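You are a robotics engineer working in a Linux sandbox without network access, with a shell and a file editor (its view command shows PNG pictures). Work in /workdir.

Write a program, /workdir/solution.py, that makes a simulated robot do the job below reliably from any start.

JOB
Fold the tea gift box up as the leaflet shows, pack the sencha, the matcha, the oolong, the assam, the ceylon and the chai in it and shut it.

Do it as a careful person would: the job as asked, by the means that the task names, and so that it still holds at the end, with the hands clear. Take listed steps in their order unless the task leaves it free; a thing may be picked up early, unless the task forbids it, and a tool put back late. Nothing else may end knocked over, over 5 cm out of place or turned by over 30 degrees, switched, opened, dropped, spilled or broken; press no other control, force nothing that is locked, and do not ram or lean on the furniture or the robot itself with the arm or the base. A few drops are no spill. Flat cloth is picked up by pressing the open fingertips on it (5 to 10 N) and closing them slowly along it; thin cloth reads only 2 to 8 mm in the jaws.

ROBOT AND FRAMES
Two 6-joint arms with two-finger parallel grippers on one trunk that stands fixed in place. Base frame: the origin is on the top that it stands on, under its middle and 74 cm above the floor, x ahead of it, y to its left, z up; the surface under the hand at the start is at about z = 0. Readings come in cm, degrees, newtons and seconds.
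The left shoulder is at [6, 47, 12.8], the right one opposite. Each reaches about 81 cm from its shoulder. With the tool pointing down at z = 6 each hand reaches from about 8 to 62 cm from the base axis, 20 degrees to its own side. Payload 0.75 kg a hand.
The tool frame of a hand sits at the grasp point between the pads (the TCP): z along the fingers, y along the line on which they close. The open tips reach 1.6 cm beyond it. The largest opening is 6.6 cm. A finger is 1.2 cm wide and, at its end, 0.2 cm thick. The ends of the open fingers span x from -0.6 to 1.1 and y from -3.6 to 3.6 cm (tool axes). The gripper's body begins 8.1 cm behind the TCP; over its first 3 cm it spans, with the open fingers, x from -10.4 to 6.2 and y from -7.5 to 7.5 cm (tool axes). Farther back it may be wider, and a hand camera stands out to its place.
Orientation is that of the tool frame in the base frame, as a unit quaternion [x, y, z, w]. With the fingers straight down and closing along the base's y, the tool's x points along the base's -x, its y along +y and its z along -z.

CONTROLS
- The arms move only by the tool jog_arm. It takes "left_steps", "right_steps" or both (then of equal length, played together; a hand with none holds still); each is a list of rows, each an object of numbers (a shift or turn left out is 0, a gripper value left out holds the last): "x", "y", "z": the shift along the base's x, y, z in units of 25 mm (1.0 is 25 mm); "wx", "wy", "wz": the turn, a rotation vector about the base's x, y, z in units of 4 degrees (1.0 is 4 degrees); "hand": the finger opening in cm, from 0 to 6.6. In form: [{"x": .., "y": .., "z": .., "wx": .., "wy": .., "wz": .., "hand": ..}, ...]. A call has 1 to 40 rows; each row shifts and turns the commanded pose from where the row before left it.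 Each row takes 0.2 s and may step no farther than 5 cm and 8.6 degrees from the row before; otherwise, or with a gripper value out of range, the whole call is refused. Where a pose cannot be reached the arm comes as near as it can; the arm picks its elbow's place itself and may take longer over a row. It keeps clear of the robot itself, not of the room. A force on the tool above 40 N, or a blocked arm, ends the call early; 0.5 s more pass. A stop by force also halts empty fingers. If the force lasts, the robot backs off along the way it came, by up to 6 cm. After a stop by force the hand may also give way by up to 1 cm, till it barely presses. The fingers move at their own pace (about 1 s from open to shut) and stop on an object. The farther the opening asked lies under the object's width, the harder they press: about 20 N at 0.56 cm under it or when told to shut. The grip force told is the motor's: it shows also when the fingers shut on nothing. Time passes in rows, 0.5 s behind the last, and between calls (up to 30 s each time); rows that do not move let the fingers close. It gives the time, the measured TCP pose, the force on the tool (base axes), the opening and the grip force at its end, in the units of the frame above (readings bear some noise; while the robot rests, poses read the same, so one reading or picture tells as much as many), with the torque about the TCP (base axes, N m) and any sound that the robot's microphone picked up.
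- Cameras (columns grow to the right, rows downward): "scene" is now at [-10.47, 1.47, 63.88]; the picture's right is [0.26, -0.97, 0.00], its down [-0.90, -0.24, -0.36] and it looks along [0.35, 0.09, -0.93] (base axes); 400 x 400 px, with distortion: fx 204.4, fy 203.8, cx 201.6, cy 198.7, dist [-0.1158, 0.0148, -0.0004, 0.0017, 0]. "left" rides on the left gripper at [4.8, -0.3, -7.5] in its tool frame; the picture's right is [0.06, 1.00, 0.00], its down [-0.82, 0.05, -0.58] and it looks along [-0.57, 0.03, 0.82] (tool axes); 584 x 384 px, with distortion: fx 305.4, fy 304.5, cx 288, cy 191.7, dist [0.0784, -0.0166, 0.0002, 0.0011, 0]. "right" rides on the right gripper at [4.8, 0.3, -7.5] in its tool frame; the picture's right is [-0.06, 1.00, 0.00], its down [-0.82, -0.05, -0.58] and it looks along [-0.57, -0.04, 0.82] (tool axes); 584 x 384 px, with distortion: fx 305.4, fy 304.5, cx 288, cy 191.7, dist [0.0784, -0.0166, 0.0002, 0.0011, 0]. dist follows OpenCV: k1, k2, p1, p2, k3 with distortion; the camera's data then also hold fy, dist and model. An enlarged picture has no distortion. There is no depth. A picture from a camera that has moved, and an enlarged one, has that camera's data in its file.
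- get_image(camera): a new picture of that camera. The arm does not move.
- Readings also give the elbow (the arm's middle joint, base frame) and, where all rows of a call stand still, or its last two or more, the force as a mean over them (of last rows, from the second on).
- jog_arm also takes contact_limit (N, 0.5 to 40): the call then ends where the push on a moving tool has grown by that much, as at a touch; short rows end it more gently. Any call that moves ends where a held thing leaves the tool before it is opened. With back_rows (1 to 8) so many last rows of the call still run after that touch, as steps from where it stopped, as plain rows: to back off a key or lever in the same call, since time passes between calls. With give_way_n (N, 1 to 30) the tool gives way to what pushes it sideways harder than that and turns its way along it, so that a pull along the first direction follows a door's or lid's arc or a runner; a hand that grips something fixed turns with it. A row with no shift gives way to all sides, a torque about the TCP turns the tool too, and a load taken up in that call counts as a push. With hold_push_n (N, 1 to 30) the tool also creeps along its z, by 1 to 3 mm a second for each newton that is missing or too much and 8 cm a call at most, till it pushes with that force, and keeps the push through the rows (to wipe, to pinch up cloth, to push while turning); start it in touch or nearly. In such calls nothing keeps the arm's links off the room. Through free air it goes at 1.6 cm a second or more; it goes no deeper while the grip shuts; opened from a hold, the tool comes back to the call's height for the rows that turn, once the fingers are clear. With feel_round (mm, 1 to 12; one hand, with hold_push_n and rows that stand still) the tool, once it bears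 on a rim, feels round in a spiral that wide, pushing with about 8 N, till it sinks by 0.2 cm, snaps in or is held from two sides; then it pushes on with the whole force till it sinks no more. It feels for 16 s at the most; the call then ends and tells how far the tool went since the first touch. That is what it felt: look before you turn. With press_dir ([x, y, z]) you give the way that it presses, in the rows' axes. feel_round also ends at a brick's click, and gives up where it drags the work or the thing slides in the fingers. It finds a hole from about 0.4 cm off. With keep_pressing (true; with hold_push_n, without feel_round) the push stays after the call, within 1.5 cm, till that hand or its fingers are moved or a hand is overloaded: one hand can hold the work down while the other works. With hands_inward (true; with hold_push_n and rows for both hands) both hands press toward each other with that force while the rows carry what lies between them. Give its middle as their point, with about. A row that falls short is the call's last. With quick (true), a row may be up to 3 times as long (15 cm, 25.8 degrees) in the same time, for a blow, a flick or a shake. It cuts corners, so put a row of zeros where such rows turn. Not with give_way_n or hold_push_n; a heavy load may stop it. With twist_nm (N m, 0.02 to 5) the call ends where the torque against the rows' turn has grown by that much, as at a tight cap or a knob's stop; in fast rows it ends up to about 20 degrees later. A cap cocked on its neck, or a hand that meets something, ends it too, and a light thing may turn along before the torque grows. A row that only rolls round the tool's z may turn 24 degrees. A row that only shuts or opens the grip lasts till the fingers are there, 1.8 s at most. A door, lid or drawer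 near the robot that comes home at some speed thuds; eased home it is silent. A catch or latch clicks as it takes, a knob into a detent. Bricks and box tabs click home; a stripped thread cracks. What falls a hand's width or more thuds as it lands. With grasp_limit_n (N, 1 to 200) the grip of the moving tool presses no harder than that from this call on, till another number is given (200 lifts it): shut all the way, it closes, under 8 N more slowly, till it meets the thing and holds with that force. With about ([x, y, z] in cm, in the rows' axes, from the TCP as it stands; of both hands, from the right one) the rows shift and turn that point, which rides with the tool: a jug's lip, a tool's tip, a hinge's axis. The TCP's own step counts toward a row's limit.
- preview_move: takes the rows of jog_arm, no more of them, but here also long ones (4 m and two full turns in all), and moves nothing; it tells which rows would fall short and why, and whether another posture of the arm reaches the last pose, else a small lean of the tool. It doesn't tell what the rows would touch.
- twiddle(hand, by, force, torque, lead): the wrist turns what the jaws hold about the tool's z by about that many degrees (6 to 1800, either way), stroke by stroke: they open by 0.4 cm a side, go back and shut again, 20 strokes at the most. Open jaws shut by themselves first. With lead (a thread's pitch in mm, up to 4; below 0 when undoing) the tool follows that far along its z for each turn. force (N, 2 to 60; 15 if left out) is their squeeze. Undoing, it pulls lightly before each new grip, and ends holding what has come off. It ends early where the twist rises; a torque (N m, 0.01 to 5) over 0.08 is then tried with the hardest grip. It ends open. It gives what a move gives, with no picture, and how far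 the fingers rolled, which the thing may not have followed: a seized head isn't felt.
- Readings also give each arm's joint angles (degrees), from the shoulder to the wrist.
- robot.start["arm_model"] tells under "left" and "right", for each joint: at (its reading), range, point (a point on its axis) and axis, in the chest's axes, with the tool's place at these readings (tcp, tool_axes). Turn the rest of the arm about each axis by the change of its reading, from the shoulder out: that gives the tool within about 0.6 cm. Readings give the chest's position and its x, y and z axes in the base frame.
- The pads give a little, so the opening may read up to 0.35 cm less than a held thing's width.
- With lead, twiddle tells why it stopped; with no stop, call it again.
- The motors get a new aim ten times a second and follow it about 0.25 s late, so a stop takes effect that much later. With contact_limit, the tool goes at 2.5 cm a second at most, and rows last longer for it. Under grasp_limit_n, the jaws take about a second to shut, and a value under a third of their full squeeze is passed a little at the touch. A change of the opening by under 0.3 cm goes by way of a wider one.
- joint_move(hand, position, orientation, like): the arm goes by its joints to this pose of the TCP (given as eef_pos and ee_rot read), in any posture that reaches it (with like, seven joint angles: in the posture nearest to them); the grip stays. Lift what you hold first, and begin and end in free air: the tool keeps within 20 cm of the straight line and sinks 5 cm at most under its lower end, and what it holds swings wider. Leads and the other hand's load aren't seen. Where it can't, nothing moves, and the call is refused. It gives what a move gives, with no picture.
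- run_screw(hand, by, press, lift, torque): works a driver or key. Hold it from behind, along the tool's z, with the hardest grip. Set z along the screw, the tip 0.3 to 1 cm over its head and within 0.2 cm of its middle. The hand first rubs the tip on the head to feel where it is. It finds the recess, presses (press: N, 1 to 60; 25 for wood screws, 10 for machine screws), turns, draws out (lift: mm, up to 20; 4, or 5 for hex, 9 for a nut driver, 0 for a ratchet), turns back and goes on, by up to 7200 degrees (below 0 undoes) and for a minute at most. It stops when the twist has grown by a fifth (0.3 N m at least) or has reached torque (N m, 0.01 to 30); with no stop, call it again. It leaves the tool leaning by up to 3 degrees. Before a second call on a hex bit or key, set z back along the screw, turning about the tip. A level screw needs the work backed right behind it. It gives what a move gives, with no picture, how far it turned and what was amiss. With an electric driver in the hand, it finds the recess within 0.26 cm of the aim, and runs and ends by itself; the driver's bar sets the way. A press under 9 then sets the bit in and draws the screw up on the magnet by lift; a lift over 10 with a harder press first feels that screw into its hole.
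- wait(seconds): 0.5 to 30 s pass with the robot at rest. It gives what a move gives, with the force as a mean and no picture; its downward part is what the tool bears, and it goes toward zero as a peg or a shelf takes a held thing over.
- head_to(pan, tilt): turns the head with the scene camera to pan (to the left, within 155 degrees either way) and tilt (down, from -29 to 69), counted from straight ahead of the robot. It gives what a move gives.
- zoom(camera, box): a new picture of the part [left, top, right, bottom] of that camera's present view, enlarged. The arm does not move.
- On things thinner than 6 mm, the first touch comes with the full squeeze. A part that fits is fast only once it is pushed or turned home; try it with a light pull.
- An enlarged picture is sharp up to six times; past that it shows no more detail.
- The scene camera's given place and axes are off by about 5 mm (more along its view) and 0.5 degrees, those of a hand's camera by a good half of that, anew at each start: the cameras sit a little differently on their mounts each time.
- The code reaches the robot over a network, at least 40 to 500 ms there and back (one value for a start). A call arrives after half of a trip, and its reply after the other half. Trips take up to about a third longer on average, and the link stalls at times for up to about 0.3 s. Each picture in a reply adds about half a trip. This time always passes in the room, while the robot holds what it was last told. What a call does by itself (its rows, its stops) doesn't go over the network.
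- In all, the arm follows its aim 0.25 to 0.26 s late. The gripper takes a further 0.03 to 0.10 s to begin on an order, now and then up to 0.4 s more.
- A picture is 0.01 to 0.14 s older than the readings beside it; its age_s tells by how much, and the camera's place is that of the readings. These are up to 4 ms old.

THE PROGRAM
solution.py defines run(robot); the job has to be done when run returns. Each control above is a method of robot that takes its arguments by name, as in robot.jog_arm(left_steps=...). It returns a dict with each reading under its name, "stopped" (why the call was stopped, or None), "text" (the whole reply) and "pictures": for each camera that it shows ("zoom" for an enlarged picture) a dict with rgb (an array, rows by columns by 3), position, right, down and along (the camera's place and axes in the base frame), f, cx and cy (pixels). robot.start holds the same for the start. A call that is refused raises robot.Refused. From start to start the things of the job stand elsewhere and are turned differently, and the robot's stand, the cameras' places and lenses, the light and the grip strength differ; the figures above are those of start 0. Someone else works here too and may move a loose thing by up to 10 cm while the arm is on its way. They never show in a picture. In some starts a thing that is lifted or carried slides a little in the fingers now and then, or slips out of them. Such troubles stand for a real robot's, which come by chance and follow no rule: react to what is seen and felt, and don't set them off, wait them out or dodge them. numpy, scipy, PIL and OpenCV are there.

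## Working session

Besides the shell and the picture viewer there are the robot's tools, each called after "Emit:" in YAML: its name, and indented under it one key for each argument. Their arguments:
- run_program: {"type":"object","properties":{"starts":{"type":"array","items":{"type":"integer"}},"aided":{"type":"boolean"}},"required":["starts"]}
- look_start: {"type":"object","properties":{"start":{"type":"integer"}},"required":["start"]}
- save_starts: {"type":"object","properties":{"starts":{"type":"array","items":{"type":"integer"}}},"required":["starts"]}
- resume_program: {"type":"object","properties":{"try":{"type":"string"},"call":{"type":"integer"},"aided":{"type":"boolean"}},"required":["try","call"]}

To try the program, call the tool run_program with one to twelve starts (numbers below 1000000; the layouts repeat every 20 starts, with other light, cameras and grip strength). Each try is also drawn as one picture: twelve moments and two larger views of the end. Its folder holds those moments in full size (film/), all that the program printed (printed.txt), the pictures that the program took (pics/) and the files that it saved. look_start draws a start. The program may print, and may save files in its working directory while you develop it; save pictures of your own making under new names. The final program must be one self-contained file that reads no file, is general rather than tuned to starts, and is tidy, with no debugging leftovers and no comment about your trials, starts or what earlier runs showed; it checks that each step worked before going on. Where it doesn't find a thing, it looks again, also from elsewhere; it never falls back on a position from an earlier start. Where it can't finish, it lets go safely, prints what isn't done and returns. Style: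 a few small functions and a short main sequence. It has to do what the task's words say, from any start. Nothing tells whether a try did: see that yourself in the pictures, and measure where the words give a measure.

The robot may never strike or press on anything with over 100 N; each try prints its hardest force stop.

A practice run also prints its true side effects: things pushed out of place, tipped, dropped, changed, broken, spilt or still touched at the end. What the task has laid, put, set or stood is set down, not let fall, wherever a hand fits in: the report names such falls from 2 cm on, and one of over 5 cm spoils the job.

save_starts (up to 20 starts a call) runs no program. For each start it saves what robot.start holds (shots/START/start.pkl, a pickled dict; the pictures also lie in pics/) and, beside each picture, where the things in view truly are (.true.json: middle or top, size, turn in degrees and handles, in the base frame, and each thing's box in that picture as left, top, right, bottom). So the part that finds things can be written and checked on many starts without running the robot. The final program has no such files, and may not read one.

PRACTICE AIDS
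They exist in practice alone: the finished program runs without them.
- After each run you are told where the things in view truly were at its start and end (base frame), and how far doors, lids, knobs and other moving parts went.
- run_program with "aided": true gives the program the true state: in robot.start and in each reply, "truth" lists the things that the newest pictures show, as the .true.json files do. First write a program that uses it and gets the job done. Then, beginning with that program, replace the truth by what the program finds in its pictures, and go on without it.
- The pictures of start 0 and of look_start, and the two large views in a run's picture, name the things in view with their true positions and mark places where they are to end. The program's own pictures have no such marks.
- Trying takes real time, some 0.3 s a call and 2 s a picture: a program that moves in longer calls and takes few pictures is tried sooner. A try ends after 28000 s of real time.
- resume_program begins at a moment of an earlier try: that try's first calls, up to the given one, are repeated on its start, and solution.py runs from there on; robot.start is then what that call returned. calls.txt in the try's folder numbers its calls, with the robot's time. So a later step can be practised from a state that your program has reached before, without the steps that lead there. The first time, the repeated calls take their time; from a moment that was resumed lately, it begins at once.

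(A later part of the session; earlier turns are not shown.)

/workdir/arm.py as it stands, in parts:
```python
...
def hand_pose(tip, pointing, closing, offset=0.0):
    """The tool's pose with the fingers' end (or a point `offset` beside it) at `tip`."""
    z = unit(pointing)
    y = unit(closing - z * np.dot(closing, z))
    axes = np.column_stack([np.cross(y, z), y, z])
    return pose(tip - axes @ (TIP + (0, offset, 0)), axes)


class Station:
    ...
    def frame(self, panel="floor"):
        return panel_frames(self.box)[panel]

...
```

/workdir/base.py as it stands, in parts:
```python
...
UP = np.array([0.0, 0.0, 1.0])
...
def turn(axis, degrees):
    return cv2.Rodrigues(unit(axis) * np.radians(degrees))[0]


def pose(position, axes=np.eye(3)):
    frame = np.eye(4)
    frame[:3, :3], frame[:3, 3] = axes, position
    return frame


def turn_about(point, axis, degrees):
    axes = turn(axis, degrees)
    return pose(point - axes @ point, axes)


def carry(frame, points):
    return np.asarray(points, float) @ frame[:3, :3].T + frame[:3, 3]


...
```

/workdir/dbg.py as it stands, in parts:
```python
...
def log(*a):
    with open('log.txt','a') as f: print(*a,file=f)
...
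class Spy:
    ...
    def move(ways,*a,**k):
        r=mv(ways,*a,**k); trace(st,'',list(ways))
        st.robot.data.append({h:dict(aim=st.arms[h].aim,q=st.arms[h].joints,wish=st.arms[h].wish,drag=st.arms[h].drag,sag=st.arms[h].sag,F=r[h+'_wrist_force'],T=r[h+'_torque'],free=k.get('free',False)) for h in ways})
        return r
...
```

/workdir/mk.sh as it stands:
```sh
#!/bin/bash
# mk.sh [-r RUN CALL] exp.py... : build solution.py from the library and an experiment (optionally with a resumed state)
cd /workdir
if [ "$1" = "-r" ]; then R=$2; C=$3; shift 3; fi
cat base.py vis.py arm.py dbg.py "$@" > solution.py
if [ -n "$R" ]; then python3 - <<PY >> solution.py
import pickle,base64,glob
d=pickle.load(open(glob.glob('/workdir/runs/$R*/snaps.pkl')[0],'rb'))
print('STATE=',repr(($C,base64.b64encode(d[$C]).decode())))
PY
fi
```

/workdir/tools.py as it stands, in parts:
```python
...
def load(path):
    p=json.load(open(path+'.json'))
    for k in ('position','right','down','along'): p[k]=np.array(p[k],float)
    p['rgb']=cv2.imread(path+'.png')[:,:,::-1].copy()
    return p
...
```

View /workdir/runs/024_start1/film.png

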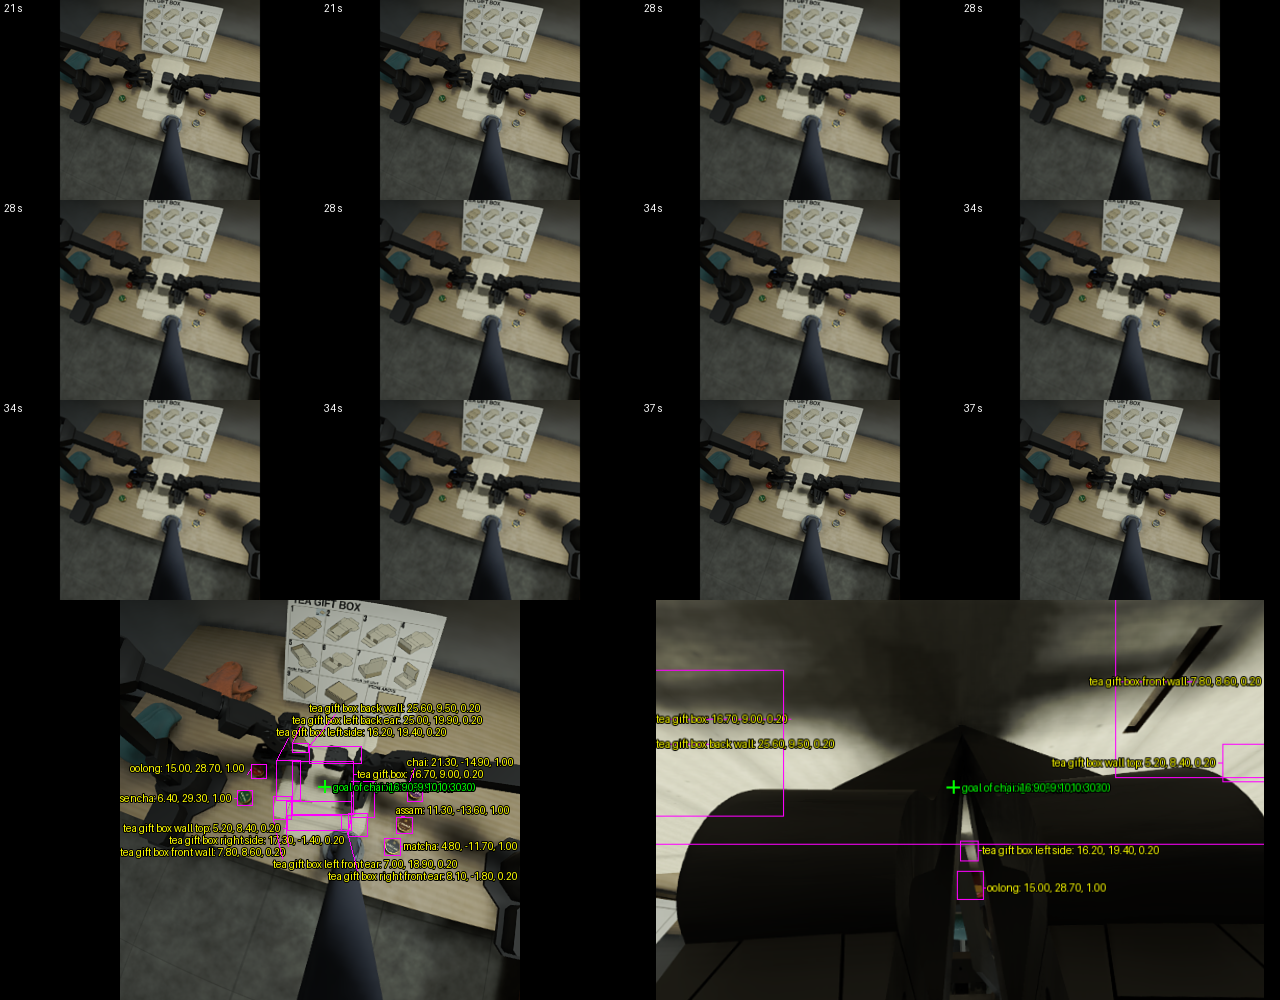

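```bash
cd /workdir && cat shots/1/pics/000_scene.true.json | python3 -c "
import json,sys
d=json.load(sys.stdin)
for t in (d if isinstance(d,list) else d.get('things',d)): print(t)
"; for r in 015 016 019 020 021 022 023; do echo == $r; cat runs/${r}*/log.txt | cut -c1-200; done; ls pics | head
```

```text
{'name': 'tea gift box', 'centre': [16.7, 9.0, 0.2], 'size': [16.3, 13.3, 0.3], 'yaw': -87.0, 'tilt': 0, 'foot_top_z': [0.0, 0.3], 'box': [172, 160, 240, 214]}
{'name': 'sencha', 'centre': [6.4, 29.3, 1.0], 'size': [3.8, 3.8, 1.9], 'yaw': -135.0, 'tilt': 0, 'foot_top_z': [0.0, 1.9], 'box': [117, 190, 132, 205]}
{'name': 'tea gift box inside', 'top': [16.9, 9.0, 0.3], 'size': [13.6, 9.6], 'yaw': -87.0}
{'name': 'matcha', 'centre': [4.8, -11.7, 1.0], 'size': [3.8, 3.8, 1.9], 'yaw': -106.0, 'tilt': 0, 'foot_top_z': [0.0, 1.9], 'box': [264, 238, 280, 255]}
{'name': 'oolong', 'centre': [15.0, 28.7, 1.0], 'size': [3.8, 3.8, 1.9], 'yaw': -110.0, 'tilt': 0, 'foot_top_z': [0.0, 1.9], 'box': [131, 164, 146, 178]}
{'name': 'assam', 'centre': [11.3, -13.6, 1.0], 'size': [3.8, 3.8, 1.9], 'yaw': -99.0, 'tilt': 0, 'foot_top_z': [0.0, 1.9], 'box': [276, 217, 292, 233]}
{'name': 'ceylon', 'centre': [24.8, 28.7, 1.0], 'size': [3.8, 3.8, 1.9], 'yaw': -88.0, 'tilt': 0, 'foot_top_z': [0.0, 1.9], 'box': [144, 136, 158, 150]}
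{'name': 'chai', 'centre': [21.3, -14.9, 1.0], 'size': [3.8, 3.8, 1.9], 'yaw': -101.0, 'tilt': 0, 'foot_top_z': [0.0, 1.9], 'box': [287, 185, 302, 201]}
{'name': 'orange t-shirt', 'centre': [41.0, 52.3, 2.2], 'corners': [[31.5, 52.0, 1.7], [44.1, 41.7, 1.0], [52.7, 57.9, 0.5], [39.2, 63.3, 1.5]], 'top_z': 6.5, 'own_corners': [[38.7, 57.3, 0.3], [41.6, 51.9, 0.2], [34.8, 49.1, 0.1], [52.5, 56.7, 0.2]], 'lies_open': 0.22, 'neck': [44.5, 47.8, 0.2], 'box': [74, 60, 139, 112]}
{'name': 'tea gift box left lid wing', 'centre': [33.8, 19.3, 0.2], 'handles': [[34.7, 20.6, 0.2]], 'moves': 'turns', 'axis': [1.0, 0.05, 0.0], 'pivot': [33.6, 17.6, 0.2], 'now': 0.0, 'shut_open': [90.0, 0.0], 'box': [183, 116, 200, 145]}
{'name': 'tea gift box left back ear', 'centre': [25.0, 19.9, 0.2], 'handles': [[26.9, 19.1, 0.2]], 'moves': 'turns', 'axis': [0.05, -1.0, 0.0], 'pivot': [22.5, 19.8, 0.2], 'now': 0.0, 'shut_open': [90.0, 0.0], 'box': [171, 143, 188, 160]}
{'name': 'tea gift box left side', 'centre': [16.1, 19.4, 0.2], 'moves': 'turns', 'axis': [1.0, 0.05, 0.0], 'pivot': [16.3, 17.2, 0.2], 'now': -0.0, 'shut_open': [90.0, 0.0], 'box': [156, 157, 185, 200]}
{'name': 'tea gift box lid', 'centre': [34.0, 9.9, 0.2], 'moves': 'turns', 'axis': [0.05, -1.0, 0.0], 'pivot': [27.8, 9.6, 0.2], 'now': 0.0, 'shut_open': [90.0, 0.0], 'box': [191, 114, 249, 157]}
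{'name': 'box leaflet', 'centre': [52.8, 10.9, 13.4], 'size': [42.0, 19.3, 26.5], 'yaw': -87.0, 'tilt': 1, 'foot_top_z': [0.0, 26.8], 'box': [163, -8, 334, 126]}
{'name': 'tea gift box lid flap', 'centre': [41.9, 10.4, 0.2], 'handles': [[43.0, 10.4, 0.2]], 'moves': 'turns', 'axis': [0.05, -1.0, 0.0], 'pivot': [40.1, 10.3, 0.2], 'now': -0.1, 'shut_open': [90.0, 0.0], 'box': [202, 109, 247, 124]}
{'name': 'tea gift box back wall', 'centre': [25.6, 9.5, 0.2], 'moves': 'turns', 'axis': [0.05, -1.0, 0.0], 'pivot': [23.3, 9.4, 0.2], 'now': 0.0, 'shut_open': [90.0, 0.0], 'box': [185, 146, 243, 170]}
== 015
#12 24.4  l 0.06,9.68,1.26 e 0.06,0.17,-0.03 F -1,4,0 w6.6 | x=16.7 y=9.0 yaw=3
#13 26.0  l -0.25,9.92,0.02 e -0.25,0.51,-0.27 F -0,2,17 w6.6 | x=16.7 y=9.0 yaw=3
  STOP stopped in row 3 (left hand): the force on the tool passed its limit at 40 N (the readings are from after the stop); the commanded pose is now the mea
#14 27.4  l -0.19,9.28,0.11 e 0.00,0.00,0.00 F -0,-2,0 w6.6 | x=16.7 y=9.0 yaw=3
#15 29.1  l -0.13,6.08,2.27 e -0.13,-3.13,1.76 F 1,1,-4 w6.6 | x=16.8 y=8.2 yaw=4 LS=1
   th 3 LS 1.1 r 1.95 off 3.98 [-0.1, -0.02, -0.02]
#16 31.1  l -0.03,6.19,2.81 e -0.03,-3.04,1.79 F 2,-6,0 w6.6 | x=16.8 y=8.2 yaw=4 LS=1
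   th 6 LS 1.1 r 2.19 off 4.21 [0.14, 0.01, -0.07]
#17 32.9  l 0.26,6.67,3.43 e 0.26,-2.63,1.86 F 2,-6,-1 w6.6 | x=16.8 y=8.2 yaw=4 LS=1
   th 8 LS 1.1 r 2.62 off 3.97 [0.13, 0.01, -0.08]
#18 34.8  l 0.47,7.21,3.94 e 0.47,-2.21,1.84 F 2,-5,-0 w6.6 | x=16.8 y=8.2 yaw=4 LS=1
   th 10 LS 1.1 r 3.01 off 3.69 [0.15, 0.07, -0.08]
#19 36.6  l 0.42,7.86,4.23 e 0.42,-1.67,1.60 F 1,-5,-0 w6.6 | x=16.8 y=8.2 yaw=4 LS=1
   th 13 LS 1.1 r 3.4 off 3.23 [0.09, 0.07, -0.09]
#20 38.0  l 0.14,8.24,4.00 e 0.14,-1.23,1.15 F 1,-1,-1 w6.6 | x=16.8 y=8.2 yaw=4 LS=1
   th 16 LS 1.1 r 3.61 off 2.73 [0.08, 0.04, -0.08]
#21 39.6  l 0.23,8.04,4.35 e 0.23,-1.33,1.21 F -2,-2,-5 w6.6 | x=16.8 y=8.2 yaw=4 LS=1
   th 20 LS 1.1 r 3.68 off 3.2 [-0.06, -0.07, 0.1]
#22 41.2  l 0.14,8.07,4.46 e 0.14,-1.16,0.97 F -0,0,-4 w6.6 | x=16.8 y=8.2 yaw=4 LS=1
   th 25 LS 1.1 r 3.79 off 3.28 [-0.07, -0.02, 0.09]
#23 43.0  l -0.10,8.08,4.64 e -0.10,-0.90,0.68 F -0,-0,-4 w6.6 | x=16.8 y=8.2 yaw=4 LS=1
   th 32 LS 1.1 r 3.95 off 3.42 [0.03, 0.1, 0.0]
#24 45.0  l -0.16,8.13,4.76 e -0.16,-0.49,0.31 F -0,-1,-6 w6.6 | x=16.8 y=8.2 yaw=4 LS=1
   th 40 LS 1.1 r 4.12 off 3.48 [-0.11, -0.08, 0.09]
#25 47.2  l -0.38,7.80,4.41 e -0.38,-0.16,-0.31 F -2,5,-0 w6.6 | x=16.8 y=8.2 yaw=4 LS=1
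   th 50 LS 1.1 r 3.99 off 3.59 [-0.11, -0.04, 0.06]
== 016
#12 24.4  l -0.01,9.57,1.28 e -0.01,0.06,-0.00 F -1,5,0 w6.6 | x=16.7 y=9.0 yaw=3
#13 26.0  l -0.13,9.55,0.10 e -0.13,0.14,-0.09 F 0,2,14 w6.6 | x=16.7 y=9.0 yaw=3
  STOP stopped in row 3 (left hand): the force on the tool passed its limit at 40 N (the readings are from after the stop); the commanded pose is now the mea
#14 27.5  l -0.13,9.10,0.07 e 0.00,0.00,0.00 F 2,-6,3 w6.6 | x=16.7 y=9.0 yaw=3
#15 29.1  l -0.22,7.29,1.69 e -0.22,-1.77,1.28 F 1,-0,-3 w6.6 | x=16.8 y=8.2 yaw=3 LS=1
   th 3 LS 0.8 r 2.67 off 1.9
#16 30.8  l -0.30,7.26,2.08 e -0.30,-1.82,1.17 F 2,-6,-0 w6.6 | x=16.8 y=8.2 yaw=3 LS=1
   th 6 LS 0.8 r 2.64 off 2.1
== 019
#12 24.8  l 9.05,9.36,2.10 e -0.12,-0.03,-0.03 F 1,-1,3 w6.6 | x=16.7 y=9.0 yaw=3
(np.int64(122), np.int64(123))
#14 28.8  l 9.40,8.86,1.18 e 0.66,0.26,0.05 F -4,12,9 w6.6 | x=16.7 y=9.0 yaw=3
[10.78 11.64  0.05] -0.06047658071652962
#15 31.9  l 9.19,8.67,2.71 e 0.08,-0.08,-0.05 F 10,15,-2 w6.6 | x=16.7 y=9.0 yaw=3 LBE=13 LS=8
#16 33.9  l 8.78,8.38,3.97 e 0.13,-0.23,0.16 F 11,14,2 w6.6 | x=16.7 y=9.0 yaw=3 LBE=25 LS=12
#17 35.8  l 8.06,8.12,5.01 e 0.14,-0.37,0.29 F 12,7,6 w6.6 | x=16.7 y=9.0 yaw=3 LBE=39 LS=13
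#18 38.0  l 8.69,10.16,4.60 e 0.06,0.35,-0.12 F 4,-5,-2 w6.6 | x=16.7 y=9.0 yaw=3 LBE=15
== 020
#20 40.8  l 8.72,10.36,2.47 e 0.12,0.06,-0.03 F 1,0,2 w6.6 | x=16.7 y=9.0 yaw=3 LBE=15
#21 43.4  l 8.95,8.86,1.96 e 0.35,0.17,-0.08 F -3,7,2 w6.6 | x=16.7 y=9.0 yaw=3 LBE=20 LS=2
#23 47.5  l 3.63,8.35,2.71 e 0.63,-0.15,0.42 F 5,-3,1 w6.6 | x=16.6 y=9.0 yaw=3 LBE=172
#24 49.6  l 3.02,7.15,4.82 e 0.02,-0.02,0.08 F -1,2,-4 w6.6 | x=16.6 y=9.0 yaw=3 LBE=145
#25 51.8  l 3.04,8.51,2.70 e 0.04,-0.11,0.25 F -1,4,11 w6.6 | x=16.6 y=9.0 yaw=3 LBE=172
#26 54.5  l 3.06,5.52,5.21 e 0.06,-0.07,-0.03 F -1,4,1 w6.6 | x=16.6 y=9.0 yaw=3 LBE=141
#27 56.8  l 3.10,7.90,4.20 e 0.10,-0.09,0.22 F -0,-1,2 w6.6 | x=16.6 y=9.0 yaw=3 LBE=151
#28 59.6  l 2.93,3.65,4.96 e -0.07,-0.33,0.07 F -2,3,1 w6.6 | x=16.6 y=9.0 yaw=3 LBE=132
#29 61.9  l 2.74,5.52,6.20 e -0.26,-1.16,1.20 F 3,-21,2 w6.4 | x=16.5 y=9.5 yaw=5 LBE=123 RS=5 LS=-23
#30 64.6  l 3.13,2.86,4.31 e 0.13,-0.23,0.09 F -2,5,1 w6.6 | x=16.5 y=9.5 yaw=5 RS=1 LBE=116
#31 66.8  l 2.81,4.94,5.80 e -0.19,-0.65,0.55 F 4,-15,-2 w6.5 | x=16.5 y=9.5 yaw=5 RS=3 LBE=122 LS=-13
== 021
#12 25.0  l 9.10,9.37,2.10 e -0.07,-0.03,-0.03 F 1,-1,3 w6.6 | x=16.7 y=9.0 yaw=3
(np.int64(122), np.int64(124))
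#14 29.1  l 9.39,8.86,1.14 e 0.65,0.26,0.01 F -5,12,9 w6.6 | x=16.7 y=9.0 yaw=3
[10.78 11.64  0.03] -0.05878087119881846
#15 33.0  l 9.02,8.41,3.49 e 0.04,0.14,-0.22 F 9,15,1 w6.6 | x=16.7 y=9.0 yaw=3 LBE=19 LS=13
#16 34.8  l 9.03,8.34,3.48 e 0.08,0.77,-0.86 F 8,20,6 w6.6 | x=16.7 y=9.0 yaw=3 LBE=19 LS=14
#17 36.8  l 9.11,8.20,3.47 e 0.19,1.60,-1.37 F 6,22,6 w6.6 | x=16.7 y=9.0 yaw=3 LBE=18 LS=16
#18 38.6  l 9.53,8.47,5.64 e 0.11,0.37,-0.20 F 0,-2,-4 w6.6 | x=16.7 y=9.0 yaw=3 LBE=5
== 022
#12 25.9  r 0.03,-9.06,0.45 e 0.03,-0.06,0.05 F 1,1,28 w0.0 | x=16.7 y=9.0 yaw=3
#13 27.5  l 0.08,9.24,0.98 e 0.08,0.44,-0.15 F -4,18,13 w6.6 | x=16.7 y=9.0 yaw=3
[ 0.06 12.36 -0.12]
#14 31.3  l -0.24,7.93,6.00 e -0.30,-0.93,0.72 F 0,-0,-4 w6.6 | x=16.7 y=9.0 yaw=3
#15 34.7  l -0.41,5.54,12.35 e -0.47,-0.36,-0.18 F -0,6,-2 w6.6 | x=16.7 y=9.0 yaw=3
#16 37.2  l -0.07,10.32,10.22 e -0.07,-0.08,0.09 F 1,-5,1 w6.6 | x=16.7 y=9.0 yaw=3
  STOP stopped in row 9 (left hand): the force on the tool passed its limit at 46 N (the readings are from after the stop); the commanded pose is now the mea
#17 40.3  l 0.17,9.72,1.95 e 0.00,0.00,0.00 F -2,5,5 w6.6 | x=16.7 y=8.9 yaw=3 LBE=1
#18 43.8  r 0.09,-2.86,0.52 e 0.09,0.14,0.12 F 1,1,3 w0.0 | x=16.7 y=8.9 yaw=3 LBE=1
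#19 46.5  l 0.08,6.87,5.13 e 0.08,-0.30,0.39 F -2,3,-2 w6.6 | x=16.8 y=8.8 yaw=3 LBE=1
#20 48.6  l 0.15,8.45,2.73 e 0.15,-0.18,0.28 F 1,-1,2 w6.6 | x=16.8 y=8.8 yaw=3 LBE=1
#21 51.4  l 0.10,5.25,5.58 e 0.10,-0.34,0.34 F -1,5,-1 w6.6 | x=16.8 y=8.8 yaw=3 LBE=1
#22 53.9  l 0.14,8.01,3.79 e 0.14,-0.28,0.28 F 1,-1,2 w6.6 | x=16.8 y=8.8 yaw=3 LBE=1
#23 57.0  l 0.18,3.55,5.15 e 0.18,-0.43,0.27 F -1,5,2 w6.6 | x=16.8 y=8.8 yaw=3 LBE=1
#24 59.5  l 0.31,6.81,5.18 e 0.31,-0.37,0.44 F 3,-5,-2 w6.6 | x=16.8 y=8.8 yaw=3 LBE=1
#25 62.4  l 0.19,2.74,4.44 e 0.19,-0.35,0.22 F -1,4,2 w6.6 | x=16.8 y=8.8 yaw=3 LBE=1
#26 64.8  l -0.09,5.93,5.49 e -0.09,-0.22,0.33 F 1,-6,-2 w6.6 | x=16.8 y=8.8 yaw=3 LBE=1
== 023
#12 25.9  r 0.03,-9.06,0.45 e 0.03,-0.06,0.05 F 1,1,28 w0.0 | x=16.7 y=9.0 yaw=3
#13 27.5  l 0.08,9.24,0.98 e 0.08,0.44,-0.15 F -4,18,13 w6.6 | x=16.7 y=9.0 yaw=3
[ 0.06 12.36 -0.12]
#14 28.9  l 0.13,9.19,1.04 e 0.07,-0.07,0.02 F 1,13,-3 w6.6 | x=16.7 y=9.0 yaw=3
0 [16.7, 9.0, 0.2]
#15 30.2  l 0.09,9.19,1.43 e 0.03,-0.06,0.06 F 1,11,-7 w6.6 | x=16.7 y=8.9 yaw=3 LS=5
1 [16.7, 8.9, 0.2]
#16 31.6  l 0.10,9.15,1.74 e 0.04,-0.10,0.01 F 0,9,-7 w6.6 | x=16.7 y=8.9 yaw=3 LS=7
2 [16.7, 8.9, 0.2]
#17 33.0  l 0.10,9.15,2.08 e 0.04,-0.10,-0.00 F 1,9,-7 w6.6 | x=16.7 y=8.9 yaw=3 RS=1 LS=8
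3 [16.7, 8.9, 0.3]
#18 34.6  l 0.09,9.09,2.88 e 0.03,-0.11,0.08 F 2,11,-6 w6.6 | x=16.7 y=8.9 yaw=3 RS=3 LS=9
5 [16.7, 8.9, 0.6]
#19 36.0  l -0.08,8.09,4.58 e -0.14,-1.01,0.71 F 1,0,-5 w6.6 | x=16.7 y=8.9 yaw=3
8 [16.7, 8.9, 0.2]
```

```bash
cd /workdir && cat > e9.py <<'EOF'
def main(st):
    robot=st.robot; L,R=st.arms['left'],st.arms['right']; L.sag=np.array([0.1,-.4,-.45,0,-.15,0])
    F0=st.frame(); B=F0[:3,:3]; Y=np.array([0,1.,0])
    def P(p,tilt=20,roll=0):
        A=turn(UP,-roll)@turn([0,1,0],roll)@turn([1,0,0],-tilt); return F0@hand_pose(np.array(p),A@-UP,A@Y,3.3)
    def tip(): return carry(np.linalg.inv(F0),L.tip(3.3))
    def rep(s): log('   ',s,tip(),'LS',robot.seen.get('left side'))
    st.move({'left':[P([0,11.9,0])]},step=.3); p0=tip(); rep('pressed')
    def way(th,F=14):
        T=turn_about([0,8.15,.15],[1,0,0],th); return P(carry(T,p0)),B@T[:3,:3]@[0,-F,min(th/4,2)]
    st.move({'left':[way(0),way(4),way(8)]},step=.2); rep('up')
    st.move({'left':[way(4,10),way(3,5),(P(p0+[0,.1,.25]),B@[0,-2,0]),P(p0+[0,.5,.25])]},step=.1); rep('released')
    st.move({'left':[P([0,13,.4],28),P([0,12.8,-.15],28),P([0,11.7,-.15],28)]},step=.3); rep('wedge')
    st.move({'left':[P([0,11.4,.3],28)]},step=.3); rep('wedge2')
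EOF
./mk.sh -r 011 11 e9.py
```

```text
(no output)
```

Emit:
resume_program:
  try: "runs/011_start1"
  call: 11
  aided: true

```text
start 1: the program ran to its end; ended at 34 s after 5 calls; force stops 1, the hardest at 44 N; side effects: none; picture: runs/025_start1/film.png
truly, at the start (base frame, cm): tea gift box middle [16.7, 9.0, 0.2], turned -87.0 degrees; sencha middle [6.4, 29.3, 1.0], turned -135.0 degrees; tea gift box inside top [16.9, 9.0, 0.3], turned -87.0 degrees; matcha middle [4.8, -11.7, 1.0], turned -106.0 degrees; oolong middle [15.0, 28.7, 1.0], turned -110.0 degrees; assam middle [11.3, -13.6, 1.0], turned -99.0 degrees; ceylon middle [24.8, 28.7, 1.0], turned -88.0 degrees; chai middle [21.3, -14.9, 1.0], turned -101.0 degrees; orange t-shirt middle [41.0, 52.3, 2.2], its own corners (two of the hem, then the upper outer ends) [[38.7, 57.3, 0.3], [41.6, 51.9, 0.2], [34.8, 49.1, 0.1], [52.5, 56.7, 0.2]], the middle of its top edge [44.5, 47.8, 0.2], 22% lying open; tea gift box left lid wing middle [33.8, 19.3, 0.2], turned to 0.0 degrees (shut 90.0, open 0.0); tea gift box left back ear middle [25.0, 19.9, 0.2], turned to 0.0 degrees (shut 90.0, open 0.0); tea gift box left side middle [16.1, 19.4, 0.2], turned to -0.0 degrees (shut 90.0, open 0.0); tea gift box lid middle [34.0, 9.9, 0.2], turned to 0.0 degrees (shut 90.0, open 0.0); box leaflet middle [52.8, 10.9, 13.4], turned -87.0 degrees; tea gift box lid flap middle [41.9, 10.4, 0.2], turned to -0.1 degrees (shut 90.0, open 0.0); tea gift box back wall middle [25.6, 9.5, 0.2], turned to 0.0 degrees (shut 90.0, open 0.0)
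truly, at the end (base frame, cm): tea gift box middle [16.9, 8.2, 0.2], turned -86.0 degrees; sencha middle [6.4, 29.3, 1.0], turned -135.0 degrees; tea gift box inside top [17.1, 8.2, 0.3], turned -86.0 degrees; matcha middle [4.8, -11.7, 1.0], turned -106.0 degrees; oolong middle [15.0, 28.7, 1.0], turned -110.0 degrees; assam middle [11.3, -13.6, 1.0], turned -99.0 degrees; ceylon middle [24.8, 28.7, 1.0], turned -88.0 degrees; chai middle [21.3, -14.9, 1.0], turned -101.0 degrees; tea gift box left side middle [16.1, 18.6, 0.2], turned to 1.4 degrees (shut 90.0, open 0.0); tea gift box right side middle [17.7, -2.2, 0.2], turned to 0.1 degrees (shut 90.0, open 0.0); tea gift box front wall middle [8.0, 7.6, 0.2], turned to 0.1 degrees (shut 90.0, open 0.0); tea gift box left back ear middle [25.0, 19.2, 0.2], turned to 0.1 degrees (shut 90.0, open 0.0); tea gift box back wall middle [25.8, 8.9, 0.2], turned to 0.0 degrees (shut 90.0, open 0.0); tea gift box left front ear middle [7.0, 17.9, 0.2], turned to -0.0 degrees (shut 90.0, open 0.0); tea gift box wall top middle [5.4, 7.4, 0.2], turned to 0.0 degrees (shut 90.0, open 0.0); tea gift box right front ear middle [8.5, -2.8, 0.2], turned to 0.0 degrees (shut 90.0, open 0.0)
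truly, parts that move: tea gift box left lid wing turns from 90 (shut) to 0 (open) degrees: 0 at the start, 0 to 0 on the way, 0 at the end; tea gift box left back ear turns from 90 (shut) to 0 (open) degrees: 0 at the start, 0 to 0.1 on the way, 0.1 at the end; tea gift box left side turns from 90 (shut) to 0 (open) degrees: -0 at the start, -0 to 6.4 on the way, 1.4 at the end; tea gift box lid turns from 90 (shut) to 0 (open) degrees: 0 at the start, 0 to 0 on the way, 0 at the end; tea gift box lid flap turns from 90 (shut) to 0 (open) degrees: -0.1 at the start, -0.1 to -0.1 on the way, -0.1 at the end; tea gift box back wall turns from 90 (shut) to 0 (open) degrees: 0 at the start, 0 to 0.1 on the way, 0 at the end; tea gift box right side turns from 90 (shut) to 0 (open) degrees: 0.1 at the start, 0.1 to 0.1 on the way, 0.1 at the end; tea gift box front wall turns from 90 (shut) to 0 (open) degrees: 0.2 at the start, 0.1 to 0.2 on the way, 0.1 at the end
```

```bash
cd /workdir && cat $(ls -d runs/* | tail -1)/log.txt
```

```text
#12 24.0  l 0.11,9.25,1.00 e 0.11,0.45,-0.13 F -4,17,11 w6.6 | x=16.7 y=9.0 yaw=3
    pressed [ 0.09 12.37 -0.08] LS -0.0
#13 26.4  l 0.11,9.25,1.51 e 0.03,-0.01,-0.13 F 1,11,-7 w6.6 | x=16.7 y=9.0 yaw=3 LS=6
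    up [ 0.15 12.36  0.4 ] LS 6.4
#14 29.4  l -0.10,9.92,1.19 e -0.19,0.15,-0.11 F 1,-5,-1 w6.6 | x=16.7 y=9.0 yaw=3 LS=1
    released [-0.1  13.03  0.08] LS 1.2
  STOP stopped in row 9 (left hand): the force on the tool passed its limit at 44 N (the readings are from after the stop); the commanded pose is now the mea
#15 32.5  l 0.25,9.54,1.44 e 0.00,0.00,0.00 F -1,1,2 w6.6 | x=16.7 y=9.0 yaw=3 LS=1
    wedge [ 0.2  12.47 -0.08] LS 1.2
#16 34.2  l 0.25,8.09,2.20 e 0.25,-0.39,0.35 F -2,3,0 w6.6 | x=16.9 y=8.2 yaw=4 LS=1
    wedge2 [ 0.26 10.99  0.61] LS 1.4
```

```bash
cd /workdir && cat > e9.py <<'EOF'
def main(st):
    robot=st.robot; L,R=st.arms['left'],st.arms['right']
    F0=st.frame(); B=F0[:3,:3]; Y=np.array([0,1.,0])
    def P(p,tilt=20,roll=0):
        A=turn(UP,-roll)@turn([0,1,0],roll)@turn([1,0,0],-tilt); return F0@hand_pose(np.array(p),A@-UP,A@Y,3.3)
    def tip(): return carry(np.linalg.inv(F0),L.tip(3.3))
    def rep(s): log('   ',s,tip(),'LS',robot.seen.get('left side'))
    for tilt in (24,21,17):
        st.move({'left':[P([0,13,.3],tilt),(P([0,12.7,-.1],tilt),B@[0,0,-3]),(P([0,12.3,-.1],tilt),B@[0,-8,-3]),(P([0,12.3,-.1],tilt),B@[0,-15,-4])]},step=.3); rep(f'wedge {tilt}')
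        if robot.seen.get('left side',0)>2: break
    p0=tip()
    def way(th,F=10):
        T=turn_about([0,8.15,.15],[1,0,0],th); return P(carry(T,p0),tilt),B@T[:3,:3]@[0,-F,min(th/4,4)]
    st.move({'left':[way(0),way(8),way(12)]},step=.2); rep('up')
    st.move({'left':[way(18),way(24)]},step=.2); rep('up')
EOF
./mk.sh -r 025 14 e9.py
```

```text
(no output)
```

Emit:
resume_program:
  try: "runs/025_start1"
  call: 14
  aided: true

```text
start 1: the program ran to its end; ended at 42 s after 5 calls; force stops 0; side effects: tea box is still touched; picture: runs/026_start1/film.png
truly, at the start (base frame, cm): tea gift box middle [16.7, 9.0, 0.2], turned -87.0 degrees; sencha middle [6.4, 29.3, 1.0], turned -135.0 degrees; tea gift box inside top [16.9, 9.0, 0.3], turned -87.0 degrees; matcha middle [4.8, -11.7, 1.0], turned -106.0 degrees; oolong middle [15.0, 28.7, 1.0], turned -110.0 degrees; assam middle [11.3, -13.6, 1.0], turned -99.0 degrees; ceylon middle [24.8, 28.7, 1.0], turned -88.0 degrees; chai middle [21.3, -14.9, 1.0], turned -101.0 degrees; orange t-shirt middle [41.0, 52.3, 2.2], its own corners (two of the hem, then the upper outer ends) [[38.7, 57.3, 0.3], [41.6, 51.9, 0.2], [34.8, 49.1, 0.1], [52.5, 56.7, 0.2]], the middle of its top edge [44.5, 47.8, 0.2], 22% lying open; tea gift box left lid wing middle [33.8, 19.3, 0.2], turned to 0.0 degrees (shut 90.0, open 0.0); tea gift box left back ear middle [25.0, 19.9, 0.2], turned to 0.0 degrees (shut 90.0, open 0.0); tea gift box left side middle [16.1, 19.4, 0.2], turned to -0.0 degrees (shut 90.0, open 0.0); tea gift box lid middle [34.0, 9.9, 0.2], turned to 0.0 degrees (shut 90.0, open 0.0); box leaflet middle [52.8, 10.9, 13.4], turned -87.0 degrees; tea gift box lid flap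 middle [41.9, 10.4, 0.2], turned to -0.1 degrees (shut 90.0, open 0.0); tea gift box back wall middle [25.6, 9.5, 0.2], turned to 0.0 degrees (shut 90.0, open 0.0)
truly, at the end (base frame, cm): tea gift box middle [16.7, 9.0, 0.2], turned -87.0 degrees; sencha middle [6.4, 29.3, 1.0], turned -135.0 degrees; tea gift box inside top [16.9, 9.0, 0.3], turned -87.0 degrees; matcha middle [4.8, -11.7, 1.0], turned -106.0 degrees; oolong middle [15.0, 28.7, 1.0], turned -110.0 degrees; assam middle [11.3, -13.6, 1.0], turned -99.0 degrees; ceylon middle [24.8, 28.7, 1.0], turned -88.0 degrees; chai middle [21.3, -14.9, 1.0], turned -101.0 degrees; tea gift box left side middle [16.2, 19.4, 0.2], turned to 0.0 degrees (shut 90.0, open 0.0); tea gift box right side middle [17.3, -1.4, 0.2], turned to 0.1 degrees (shut 90.0, open 0.0); tea gift box front wall middle [7.8, 8.5, 0.2], turned to 0.2 degrees (shut 90.0, open 0.0); tea gift box left back ear middle [25.0, 19.8, 0.2], turned to 0.1 degrees (shut 90.0, open 0.0); tea gift box back wall middle [25.6, 9.5, 0.2], turned to 0.1 degrees (shut 90.0, open 0.0); tea gift box left front ear middle [7.0, 18.9, 0.2], turned to -0.0 degrees (shut 90.0, open 0.0); tea gift box right front ear middle [8.1, -1.9, 0.2], turned to 0.0 degrees (shut 90.0, open 0.0); tea gift box wall top middle [5.2, 8.4, 0.2], turned to 0.0 degrees (shut 90.0, open 0.0)
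truly, parts that move: tea gift box left lid wing turns from 90 (shut) to 0 (open) degrees: 0 at the start, 0 to 0 on the way, 0 at the end; tea gift box left back ear turns from 90 (shut) to 0 (open) degrees: 0 at the start, 0 to 0.1 on the way, 0.1 at the end; tea gift box left side turns from 90 (shut) to 0 (open) degrees: -0 at the start, -0 to 12.2 on the way, 0 at the end; tea gift box lid turns from 90 (shut) to 0 (open) degrees: 0 at the start, 0 to 0 on the way, 0 at the end; tea gift box lid flap turns from 90 (shut) to 0 (open) degrees: -0.1 at the start, -0.1 to -0.1 on the way, -0.1 at the end; tea gift box back wall turns from 90 (shut) to 0 (open) degrees: 0 at the start, 0 to 0.1 on the way, 0.1 at the end; tea gift box right side turns from 90 (shut) to 0 (open) degrees: 0.1 at the start, 0.1 to 0.1 on the way, 0.1 at the end; tea gift box front wall turns from 90 (shut) to 0 (open) degrees: 0.2 at the start, 0.2 to 0.2 on the way, 0.2 at the end
```

```bash
cd /workdir && cat $(ls -d runs/* | tail -1)/log.txt
```

```text
#15 31.9  l 0.04,9.34,1.26 e 0.04,0.05,0.01 F -2,25,4 w6.6 | x=16.7 y=9.0 yaw=3 LS=1
    wedge 24 [ 0.05 12.36 -0.07] LS 0.7
#16 34.7  l 0.03,9.26,1.08 e 0.03,0.04,-0.00 F -2,25,8 w6.6 | x=16.7 y=9.0 yaw=3 LS=1
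    wedge 21 [ 0.03 12.35 -0.09] LS 0.7
#17 37.5  l 0.03,9.17,0.85 e 0.03,0.02,-0.02 F -2,20,2 w6.6 | x=16.7 y=9.0 yaw=3 LS=1
    wedge 17 [ 0.02 12.32 -0.12] LS 0.8
#18 39.6  l 0.04,9.10,1.72 e 0.02,-0.03,0.00 F -0,7,-8 w6.6 | x=16.7 y=9.0 yaw=3 LS=12
    up [ 0.04 12.26  0.78] LS 12.2
#19 41.8  l 0.01,8.00,3.18 e -0.01,-0.92,0.61 F 0,-0,-5 w6.6 | x=16.7 y=9.0 yaw=3
    up [ 0.05 11.13  2.14] LS 0.0
```

```bash
cd /workdir && for r in 012 013 014 017 018; do echo == $r; sed -n '/^def main/,/^STATE/p' runs/${r}*/solution.py | grep -v ^STATE | tail -9 | cut -c1-220; cat runs/${r}*/log.txt | cut -c1-130; done
```

```text
== 012
    def edge(th,r=4.35): t=np.radians(th); return P(1,0,8.15+r*np.cos(t),.07+r*np.sin(t),20,0,3.3)
    rows=[]
    for th in (0,10,25,40,55,70):
        t=np.radians(th); rows+=L.rows([edge(th)],B@[0,-np.cos(t),-np.sin(t)]*16,None)
    st.take(robot.jog_arm(left_steps=rows)); trace(st)
    st.hand_view('left')
    st.move({'left':[edge(60,7)]},step=1)
    robot.wait(seconds=2); trace(st)
    st.hand_view('left')
#12 24.0  l 0.04,9.26,1.00 e 0.04,0.46,-0.13 F -3,14,11 w6.6 | x=16.7 y=9.0 yaw=3
#13 26.2  l -0.43,7.36,4.39 e -0.43,0.82,-0.90 F -1,4,-1 w6.6 | r -0.16,-3.14,0.40 e -0.16,-0.14,0.10 F -2,-4,24 w0.0 | x=16.7 y=9
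#15 28.5  l 0.05,9.00,7.07 e 0.05,0.45,-0.20 F 1,-6,-0 w6.6 | x=16.7 y=9.0 yaw=3
#16 31.4  l 0.05,9.00,7.07 e 0.05,0.45,-0.20 F 1,-6,-0 w6.6 | r -0.15,-3.14,0.40 e -0.15,-0.14,0.10 F -1,-3,24 w0.0 | x=16.7 y=9.0
== 013
            st.move({'left':[P(1,0,13,2,20,0,3.3),P(1,0,12.8,.6,20,0,3.3),P(1,0,12.7,0,20,0,3.3)]},step=1,push={'left':B@[0,0,-1]})
        st.move({'left':[P(1,0,11.7,0,20,0,3.3)]},step=.4,push={'left':B@[0,0,-1]})
        rows=[]
        for th in ths:
            t=np.radians(th); rows+=L.rows([edge(th)],B@[0,-np.cos(t),-np.sin(t)]*F,None)
        st.take(robot.jog_arm(left_steps=rows)); trace(st,'',['left'])
        if robot.seen.get('left side',0)>2:
            st.hand_view('left')
            st.take(robot.wait(seconds=1)); trace(st,'',['left'])
attempt (0, 4, 8) 12
#12 24.0  l -0.03,9.25,0.98 e -0.03,0.65,-0.15 F -4,19,17 w6.6 | x=16.7 y=9.0 yaw=3
#13 25.6  l 0.04,9.28,1.62 e 0.04,-0.07,-0.12 F 1,6,-7 w6.6 | x=16.7 y=9.0 yaw=3 LS=7
#15 28.2  l 0.03,9.26,1.72 e 0.03,-0.09,-0.02 F 2,6,-5 w6.6 | x=16.7 y=9.0 yaw=3 LS=8
attempt (0, 4, 8, 12, 16) 12
#16 30.2  l -0.05,9.88,1.01 e -0.05,0.28,-0.12 F 1,5,14 w6.6 | x=16.7 y=9.0 yaw=3
#17 31.8  l 0.08,9.28,0.99 e 0.08,0.68,-0.14 F -4,17,14 w6.6 | x=16.7 y=9.0 yaw=3
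#18 33.8  l 0.08,8.10,3.06 e 0.08,-1.13,0.73 F -0,0,-5 w6.6 | x=16.7 y=9.0 yaw=3
attempt (0, 4, 8) 20
#19 35.8  l -0.04,9.95,1.00 e -0.04,0.35,-0.13 F 1,2,7 w6.6 | x=16.7 y=9.0 yaw=3
#20 37.3  l 0.09,9.28,0.98 e 0.09,0.68,-0.15 F -3,18,14 w6.6 | x=16.7 y=9.0 yaw=3
#21 38.9  l 0.28,9.09,1.78 e 0.28,-0.27,0.04 F 1,16,-5 w6.6 | x=16.8 y=8.9 yaw=3 LS=9
#23 41.5  l 0.28,9.07,1.83 e 0.28,-0.29,0.10 F 1,17,-4 w6.6 | x=16.8 y=8.8 yaw=3 LS=9
attempt (0, 8, 16) 20
#24 43.5  l -0.06,9.92,1.01 e -0.06,0.32,-0.12 F 0,1,7 w6.6 | x=16.8 y=8.8 yaw=3
#25 45.0  l 0.10,9.37,0.96 e 0.10,0.77,-0.17 F -6,23,20 w6.6 | x=16.8 y=8.9 yaw=3
#26 46.5  l -0.06,7.14,3.58 e -0.06,-2.09,1.25 F 0,0,-4 w6.6 | x=16.8 y=8.8 yaw=3
attempt (0, 10, 20, 30) 24
#27 48.5  l -0.07,9.81,0.99 e -0.07,0.21,-0.14 F 1,4,11 w6.6 | x=16.8 y=8.9 yaw=3
#28 50.1  l 0.14,9.22,0.97 e 0.14,0.62,-0.16 F -4,18,17 w6.6 | x=16.8 y=8.9 yaw=3
#29 51.9  l -0.18,6.98,3.88 e -0.18,-1.84,0.58 F 0,1,-4 w6.6 | x=17.0 y=8.4 yaw=3
== 014
    def edge(th,r=4.35): t=np.radians(th); return P(1,0,8.15+r*np.cos(t),.0+r*np.sin(t),20,0,3.3)
    st.move({'left':[P(1,0,11.7,0,20,0,3.3)],'right':[R.goal]},step=.4,push={'left':B@[0,0,-1],'right':-10*UP})
    F=18
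    for th in (2,5,8,10,12,14,16,18,21,24,27,30,35,40,45,50,60):
        t=np.radians(th)
        st.move({'left':[edge(th-1),edge(th)]},push={'left':B@[0,-np.cos(t),-np.sin(t)]*F})
        p=carry(np.linalg.inv(st.frame()),L.tip(3.3)); a=robot.seen.get('left side',0)
        log('   th',th,'LS',a,'r',np.hypot(p[1]-8.15,p[2]+.2-.15).round(2),'off',(4.35*(np.arctan2(p[2]+.2-.15,p[1]-8.15)-np.radians(a))).round(2),robot.last['left_torque'])
        if th>4 and a<1: break
#12 24.2  l -0.03,9.25,0.98 e -0.03,0.65,-0.15 F -4,19,17 w6.6 | r -0.17,-3.13,0.38 e -0.17,-0.13,0.08 F -5,-14,22 w0.0 | x=16.7 y
#13 25.6  l 0.15,9.24,1.26 e 0.15,-0.16,-0.02 F -1,18,-5 w6.6 | x=16.7 y=9.0 yaw=3 LS=2
   th 2 LS 2.5 r 4.18 off -0.02 [0.6, -0.13, -0.17]
#14 27.1  l 0.15,9.20,1.56 e 0.15,-0.18,0.05 F 0,17,-6 w6.6 | x=16.8 y=9.0 yaw=3 LS=6
   th 5 LS 6.1 r 4.17 off 0.01 [0.26, -0.03, -0.04]
#15 28.4  l 0.16,9.17,1.69 e 0.16,-0.19,-0.04 F 0,22,-7 w6.6 | x=16.8 y=9.0 yaw=3 LS=8
   th 8 LS 8.1 r 4.15 off 0.02 [0.44, 0.01, -0.01]
#16 29.8  l 0.13,9.15,1.82 e 0.13,-0.18,-0.06 F 1,19,-6 w6.6 | x=16.8 y=8.9 yaw=3 LS=10
   th 10 LS 9.7 r 4.15 off 0.03 [0.43, -0.14, -0.06]
#17 31.1  l 0.13,9.13,1.94 e 0.13,-0.17,-0.09 F -0,20,-6 w6.6 | x=16.8 y=8.9 yaw=3 LS=11
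   th 12 LS 11.1 r 4.16 off 0.04 [0.43, -0.14, -0.08]
#18 32.5  l 0.13,9.10,2.00 e 0.13,-0.17,-0.18 F 0,20,-5 w6.6 | x=16.8 y=8.9 yaw=3 LS=12
   th 14 LS 12.1 r 4.14 off 0.03 [0.44, -0.06, -0.06]
#19 33.9  l -0.03,7.39,3.47 e -0.03,-1.84,1.15 F -0,-0,-4 w6.6 | x=16.8 y=8.9 yaw=3
   th 16 LS 0.0 r 3.16 off 3.36 [-0.07, -0.11, 0.0]
== 017
    p0=carry(np.linalg.inv(st.frame()),L.tip(3.3))
    def edge(th,tilt,r=p0[1]-8.15): t=np.radians(th); return P(1,p0[0],8.15+r*np.cos(t),p0[2]+r*np.sin(t),tilt,0,3.3)
    F=14
    for th,tilt in ((0,5),(3,5),(6,5),(8,10),(10,17),(12,24),(14,30),(16,30),(20,30),(25,30),(32,30),(40,30),(50,25)):
        t=np.radians(th)
        st.move({'left':[edge(th,tilt)]*(3 if th==0 else 1)},step=.15,push={'left':B@[0,-np.cos(t),-np.sin(t)]*F})
        p=carry(np.linalg.inv(st.frame()),L.tip(3.3)); a=robot.seen.get('left side',0)
        log('   th',th,'LS',a,'r',np.hypot(p[1]-8.15,p[2]-p0[2]).round(2),'off',(4.35*(np.arctan2(p[2]-p0[2],p[1]-8.15)-np.radians(a))).round(2))
        if th>4 and a<2: break
#12 24.4  l -0.01,9.57,1.28 e -0.01,0.06,-0.00 F -1,5,0 w6.6 | x=16.7 y=9.0 yaw=3
#13 26.0  l -0.10,9.25,0.12 e -0.10,-0.17,-0.12 F 1,-2,5 w6.6 | x=16.7 y=9.0 yaw=3
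#14 27.6  l -0.03,9.06,0.03 e -0.03,0.45,-0.20 F -3,10,6 w6.6 | x=16.7 y=9.0 yaw=3
#15 29.7  l -0.05,9.05,0.12 e -0.02,-0.01,0.05 F 1,9,3 w6.6 | x=16.7 y=9.0 yaw=3
   th 0 LS 0.0 r 4.19 off 0.04
#16 31.1  l -0.03,9.06,0.27 e 0.00,0.00,-0.02 F -0,12,-5 w6.6 | x=16.7 y=9.0 yaw=3 LS=2
   th 3 LS 2.4 r 4.2 off 0.04
#17 32.5  l -0.02,9.04,0.38 e 0.01,-0.00,-0.13 F 1,7,-6 w6.6 | x=16.7 y=9.0 yaw=3 LS=4
   th 6 LS 3.8 r 4.19 off 0.05
#18 34.1  l -0.03,9.07,0.79 e -0.00,0.01,-0.16 F 2,6,-3 w6.6 | x=16.7 y=9.0 yaw=3 LS=5
   th 8 LS 5.1 r 4.19 off 0.07
#19 35.9  l -0.06,9.17,1.28 e -0.03,0.04,-0.20 F 2,6,-3 w6.6 | x=16.7 y=9.0 yaw=3 LS=6
   th 10 LS 6.3 r 4.22 off 0.09
#20 37.6  l -0.07,9.33,1.84 e -0.03,0.09,-0.17 F 2,5,-3 w6.6 | x=16.7 y=9.0 yaw=3 LS=9
   th 12 LS 8.6 r 4.27 off 0.09
#21 39.4  l -0.05,9.52,2.18 e -0.02,0.15,-0.27 F 3,6,-2 w6.6 | x=16.7 y=9.0 yaw=3 LS=9
   th 14 LS 9.1 r 4.31 off 0.09
#22 40.7  l -0.06,9.49,2.34 e -0.03,0.16,-0.25 F -1,11,-6 w6.6 | x=16.7 y=9.0 yaw=3 LS=11
   th 16 LS 10.9 r 4.31 off 0.12
#23 42.0  l -0.22,8.59,3.32 e -0.19,-0.65,0.45 F -0,-0,-3 w6.6 | x=16.7 y=9.0 yaw=3
   th 20 LS 0.0 r 3.75 off 2.22
== 018
    p0=carry(np.linalg.inv(F0),L.tip(3.3)); log(p0,(p0-c)@n)
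    F=15
    for side,ear in ((0,0),(2,5),(4,10),(5,15),(6,20),(7,25),(7,30),(7,40),(7,50)):
        T=np.linalg.inv(F0)@panel_frames({**st.box,'left side':side,'left back ear':ear})['left back ear']
        st.move({'left':[P(carry(T,p0+.2*UP)-.2*UP)]*(3 if ear==0 else 1)},step=.15,push={'left':-B@T[:3,:3]@n*F})
        if ear>6 and abs(L.force).max()<6: break
    st.hand_view('left')
    st.move({'left':[pose(B@n*1.5)@L.goal]},step=.3)
    st.hand_view('left')
#12 25.0  l 9.09,9.37,2.09 e -0.08,-0.03,-0.04 F 1,-1,3 w6.6 | x=16.7 y=9.0 yaw=3
(np.int64(121), np.int64(124))
#14 28.0  l 9.12,9.25,1.15 e -0.03,-0.11,0.07 F -1,2,12 w6.6 | x=16.7 y=9.0 yaw=3
#15 29.7  l 9.23,9.11,1.17 e 0.49,0.51,0.09 F -8,15,13 w6.6 | x=16.7 y=9.0 yaw=3
[10.59 11.91  0.06] 0.0830856207501704
#16 32.1  l 9.04,9.00,1.19 e -0.07,-0.18,0.01 F 12,5,-4 w6.6 | x=16.7 y=9.0 yaw=3
#17 33.8  l 8.85,9.10,1.60 e -0.24,-0.06,-0.10 F 6,9,-4 w6.6 | x=16.7 y=9.0 yaw=3 LBE=5 LS=1
#18 35.6  l 8.80,9.08,2.09 e -0.23,-0.03,-0.10 F 5,9,-4 w6.6 | x=16.7 y=9.0 yaw=3 LBE=9 LS=4
#19 37.2  l 8.74,9.06,2.44 e -0.20,0.00,-0.18 F 7,8,-3 w6.6 | x=16.7 y=9.0 yaw=3 LBE=13 LS=4
#20 38.8  l 8.66,8.97,2.83 e -0.16,-0.02,-0.20 F 4,9,-3 w6.6 | x=16.7 y=9.0 yaw=3 LBE=16 LS=6
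#21 40.4  l 6.65,7.98,3.23 e -2.01,-0.94,-0.21 F 3,-2,-2 w6.6 | x=16.7 y=9.0 yaw=3 LBE=2
#23 43.2  l 9.38,10.44,3.19 e -0.00,0.20,-0.24 F 4,-5,-3 w6.6 | x=16.7 y=9.0 yaw=3 LBE=2
```

```bash
cd /workdir
cat > e9.py <<'EOF'
def main(st):
    robot=st.robot; L,R=st.arms['left'],st.arms['right']; L.sag=np.array([0.1,-.4,-.45,0,-.15,0])
    F0=st.frame(); B=F0[:3,:3]; Y=np.array([0,1.,0]); A=np.array([-.1,3.3,1.56])
    def P(p,tilt=35,yaw=12,roll=0):
        M=turn(UP,-yaw)@turn([1,0,0],-tilt)@turn([0,1,0],-roll)@np.diag([-1.,1,-1]); return F0@pose(np.array(p)-M@A,M)
    def tip(): return carry(np.linalg.inv(F0)@L.tool,A)
    def rep(s): log('   ',s,tip(),carry(np.linalg.inv(F0)@L.tool,A+[.98,0,0]),'LS',robot.seen.get('left side'))
    st.move({'left':[P([0,13.2,.8]),P([0,13,.3]),(P([0,12.8,-.05]),B@[0,0,-3]),(P([0,12.35,-.05]),B@[0,-8,-3])]},step=.4); p0=tip(); rep('pressed')
    def way(th,F=14,roll=0,yaw=12,dr=0):
        T=turn_about([0,8.15,.15],[1,0,0],th); return P(carry(T,p0-dr*Y),35,yaw,roll),B@T[:3,:3]@[0,-F,min(th/3,3)]
    st.move({'left':[way(0),way(4),way(8)]},step=.2); rep('up')
    for roll,yaw in ((10,12),(20,12),(28,12),(28,0),(28,-12)):
        st.move({'left':[way(8,14,roll,yaw)]},step=.4); rep(f'roll {roll} {yaw}')
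    st.move({'left':[way(8,4,28,-12,.7)]},step=.2); rep('in')
    st.move({'left':[way(25,0,0,0,1.)]},step=.5); rep('up')
EOF
./mk.sh -r 011 11 e9.py
```

```text
(no output)
```

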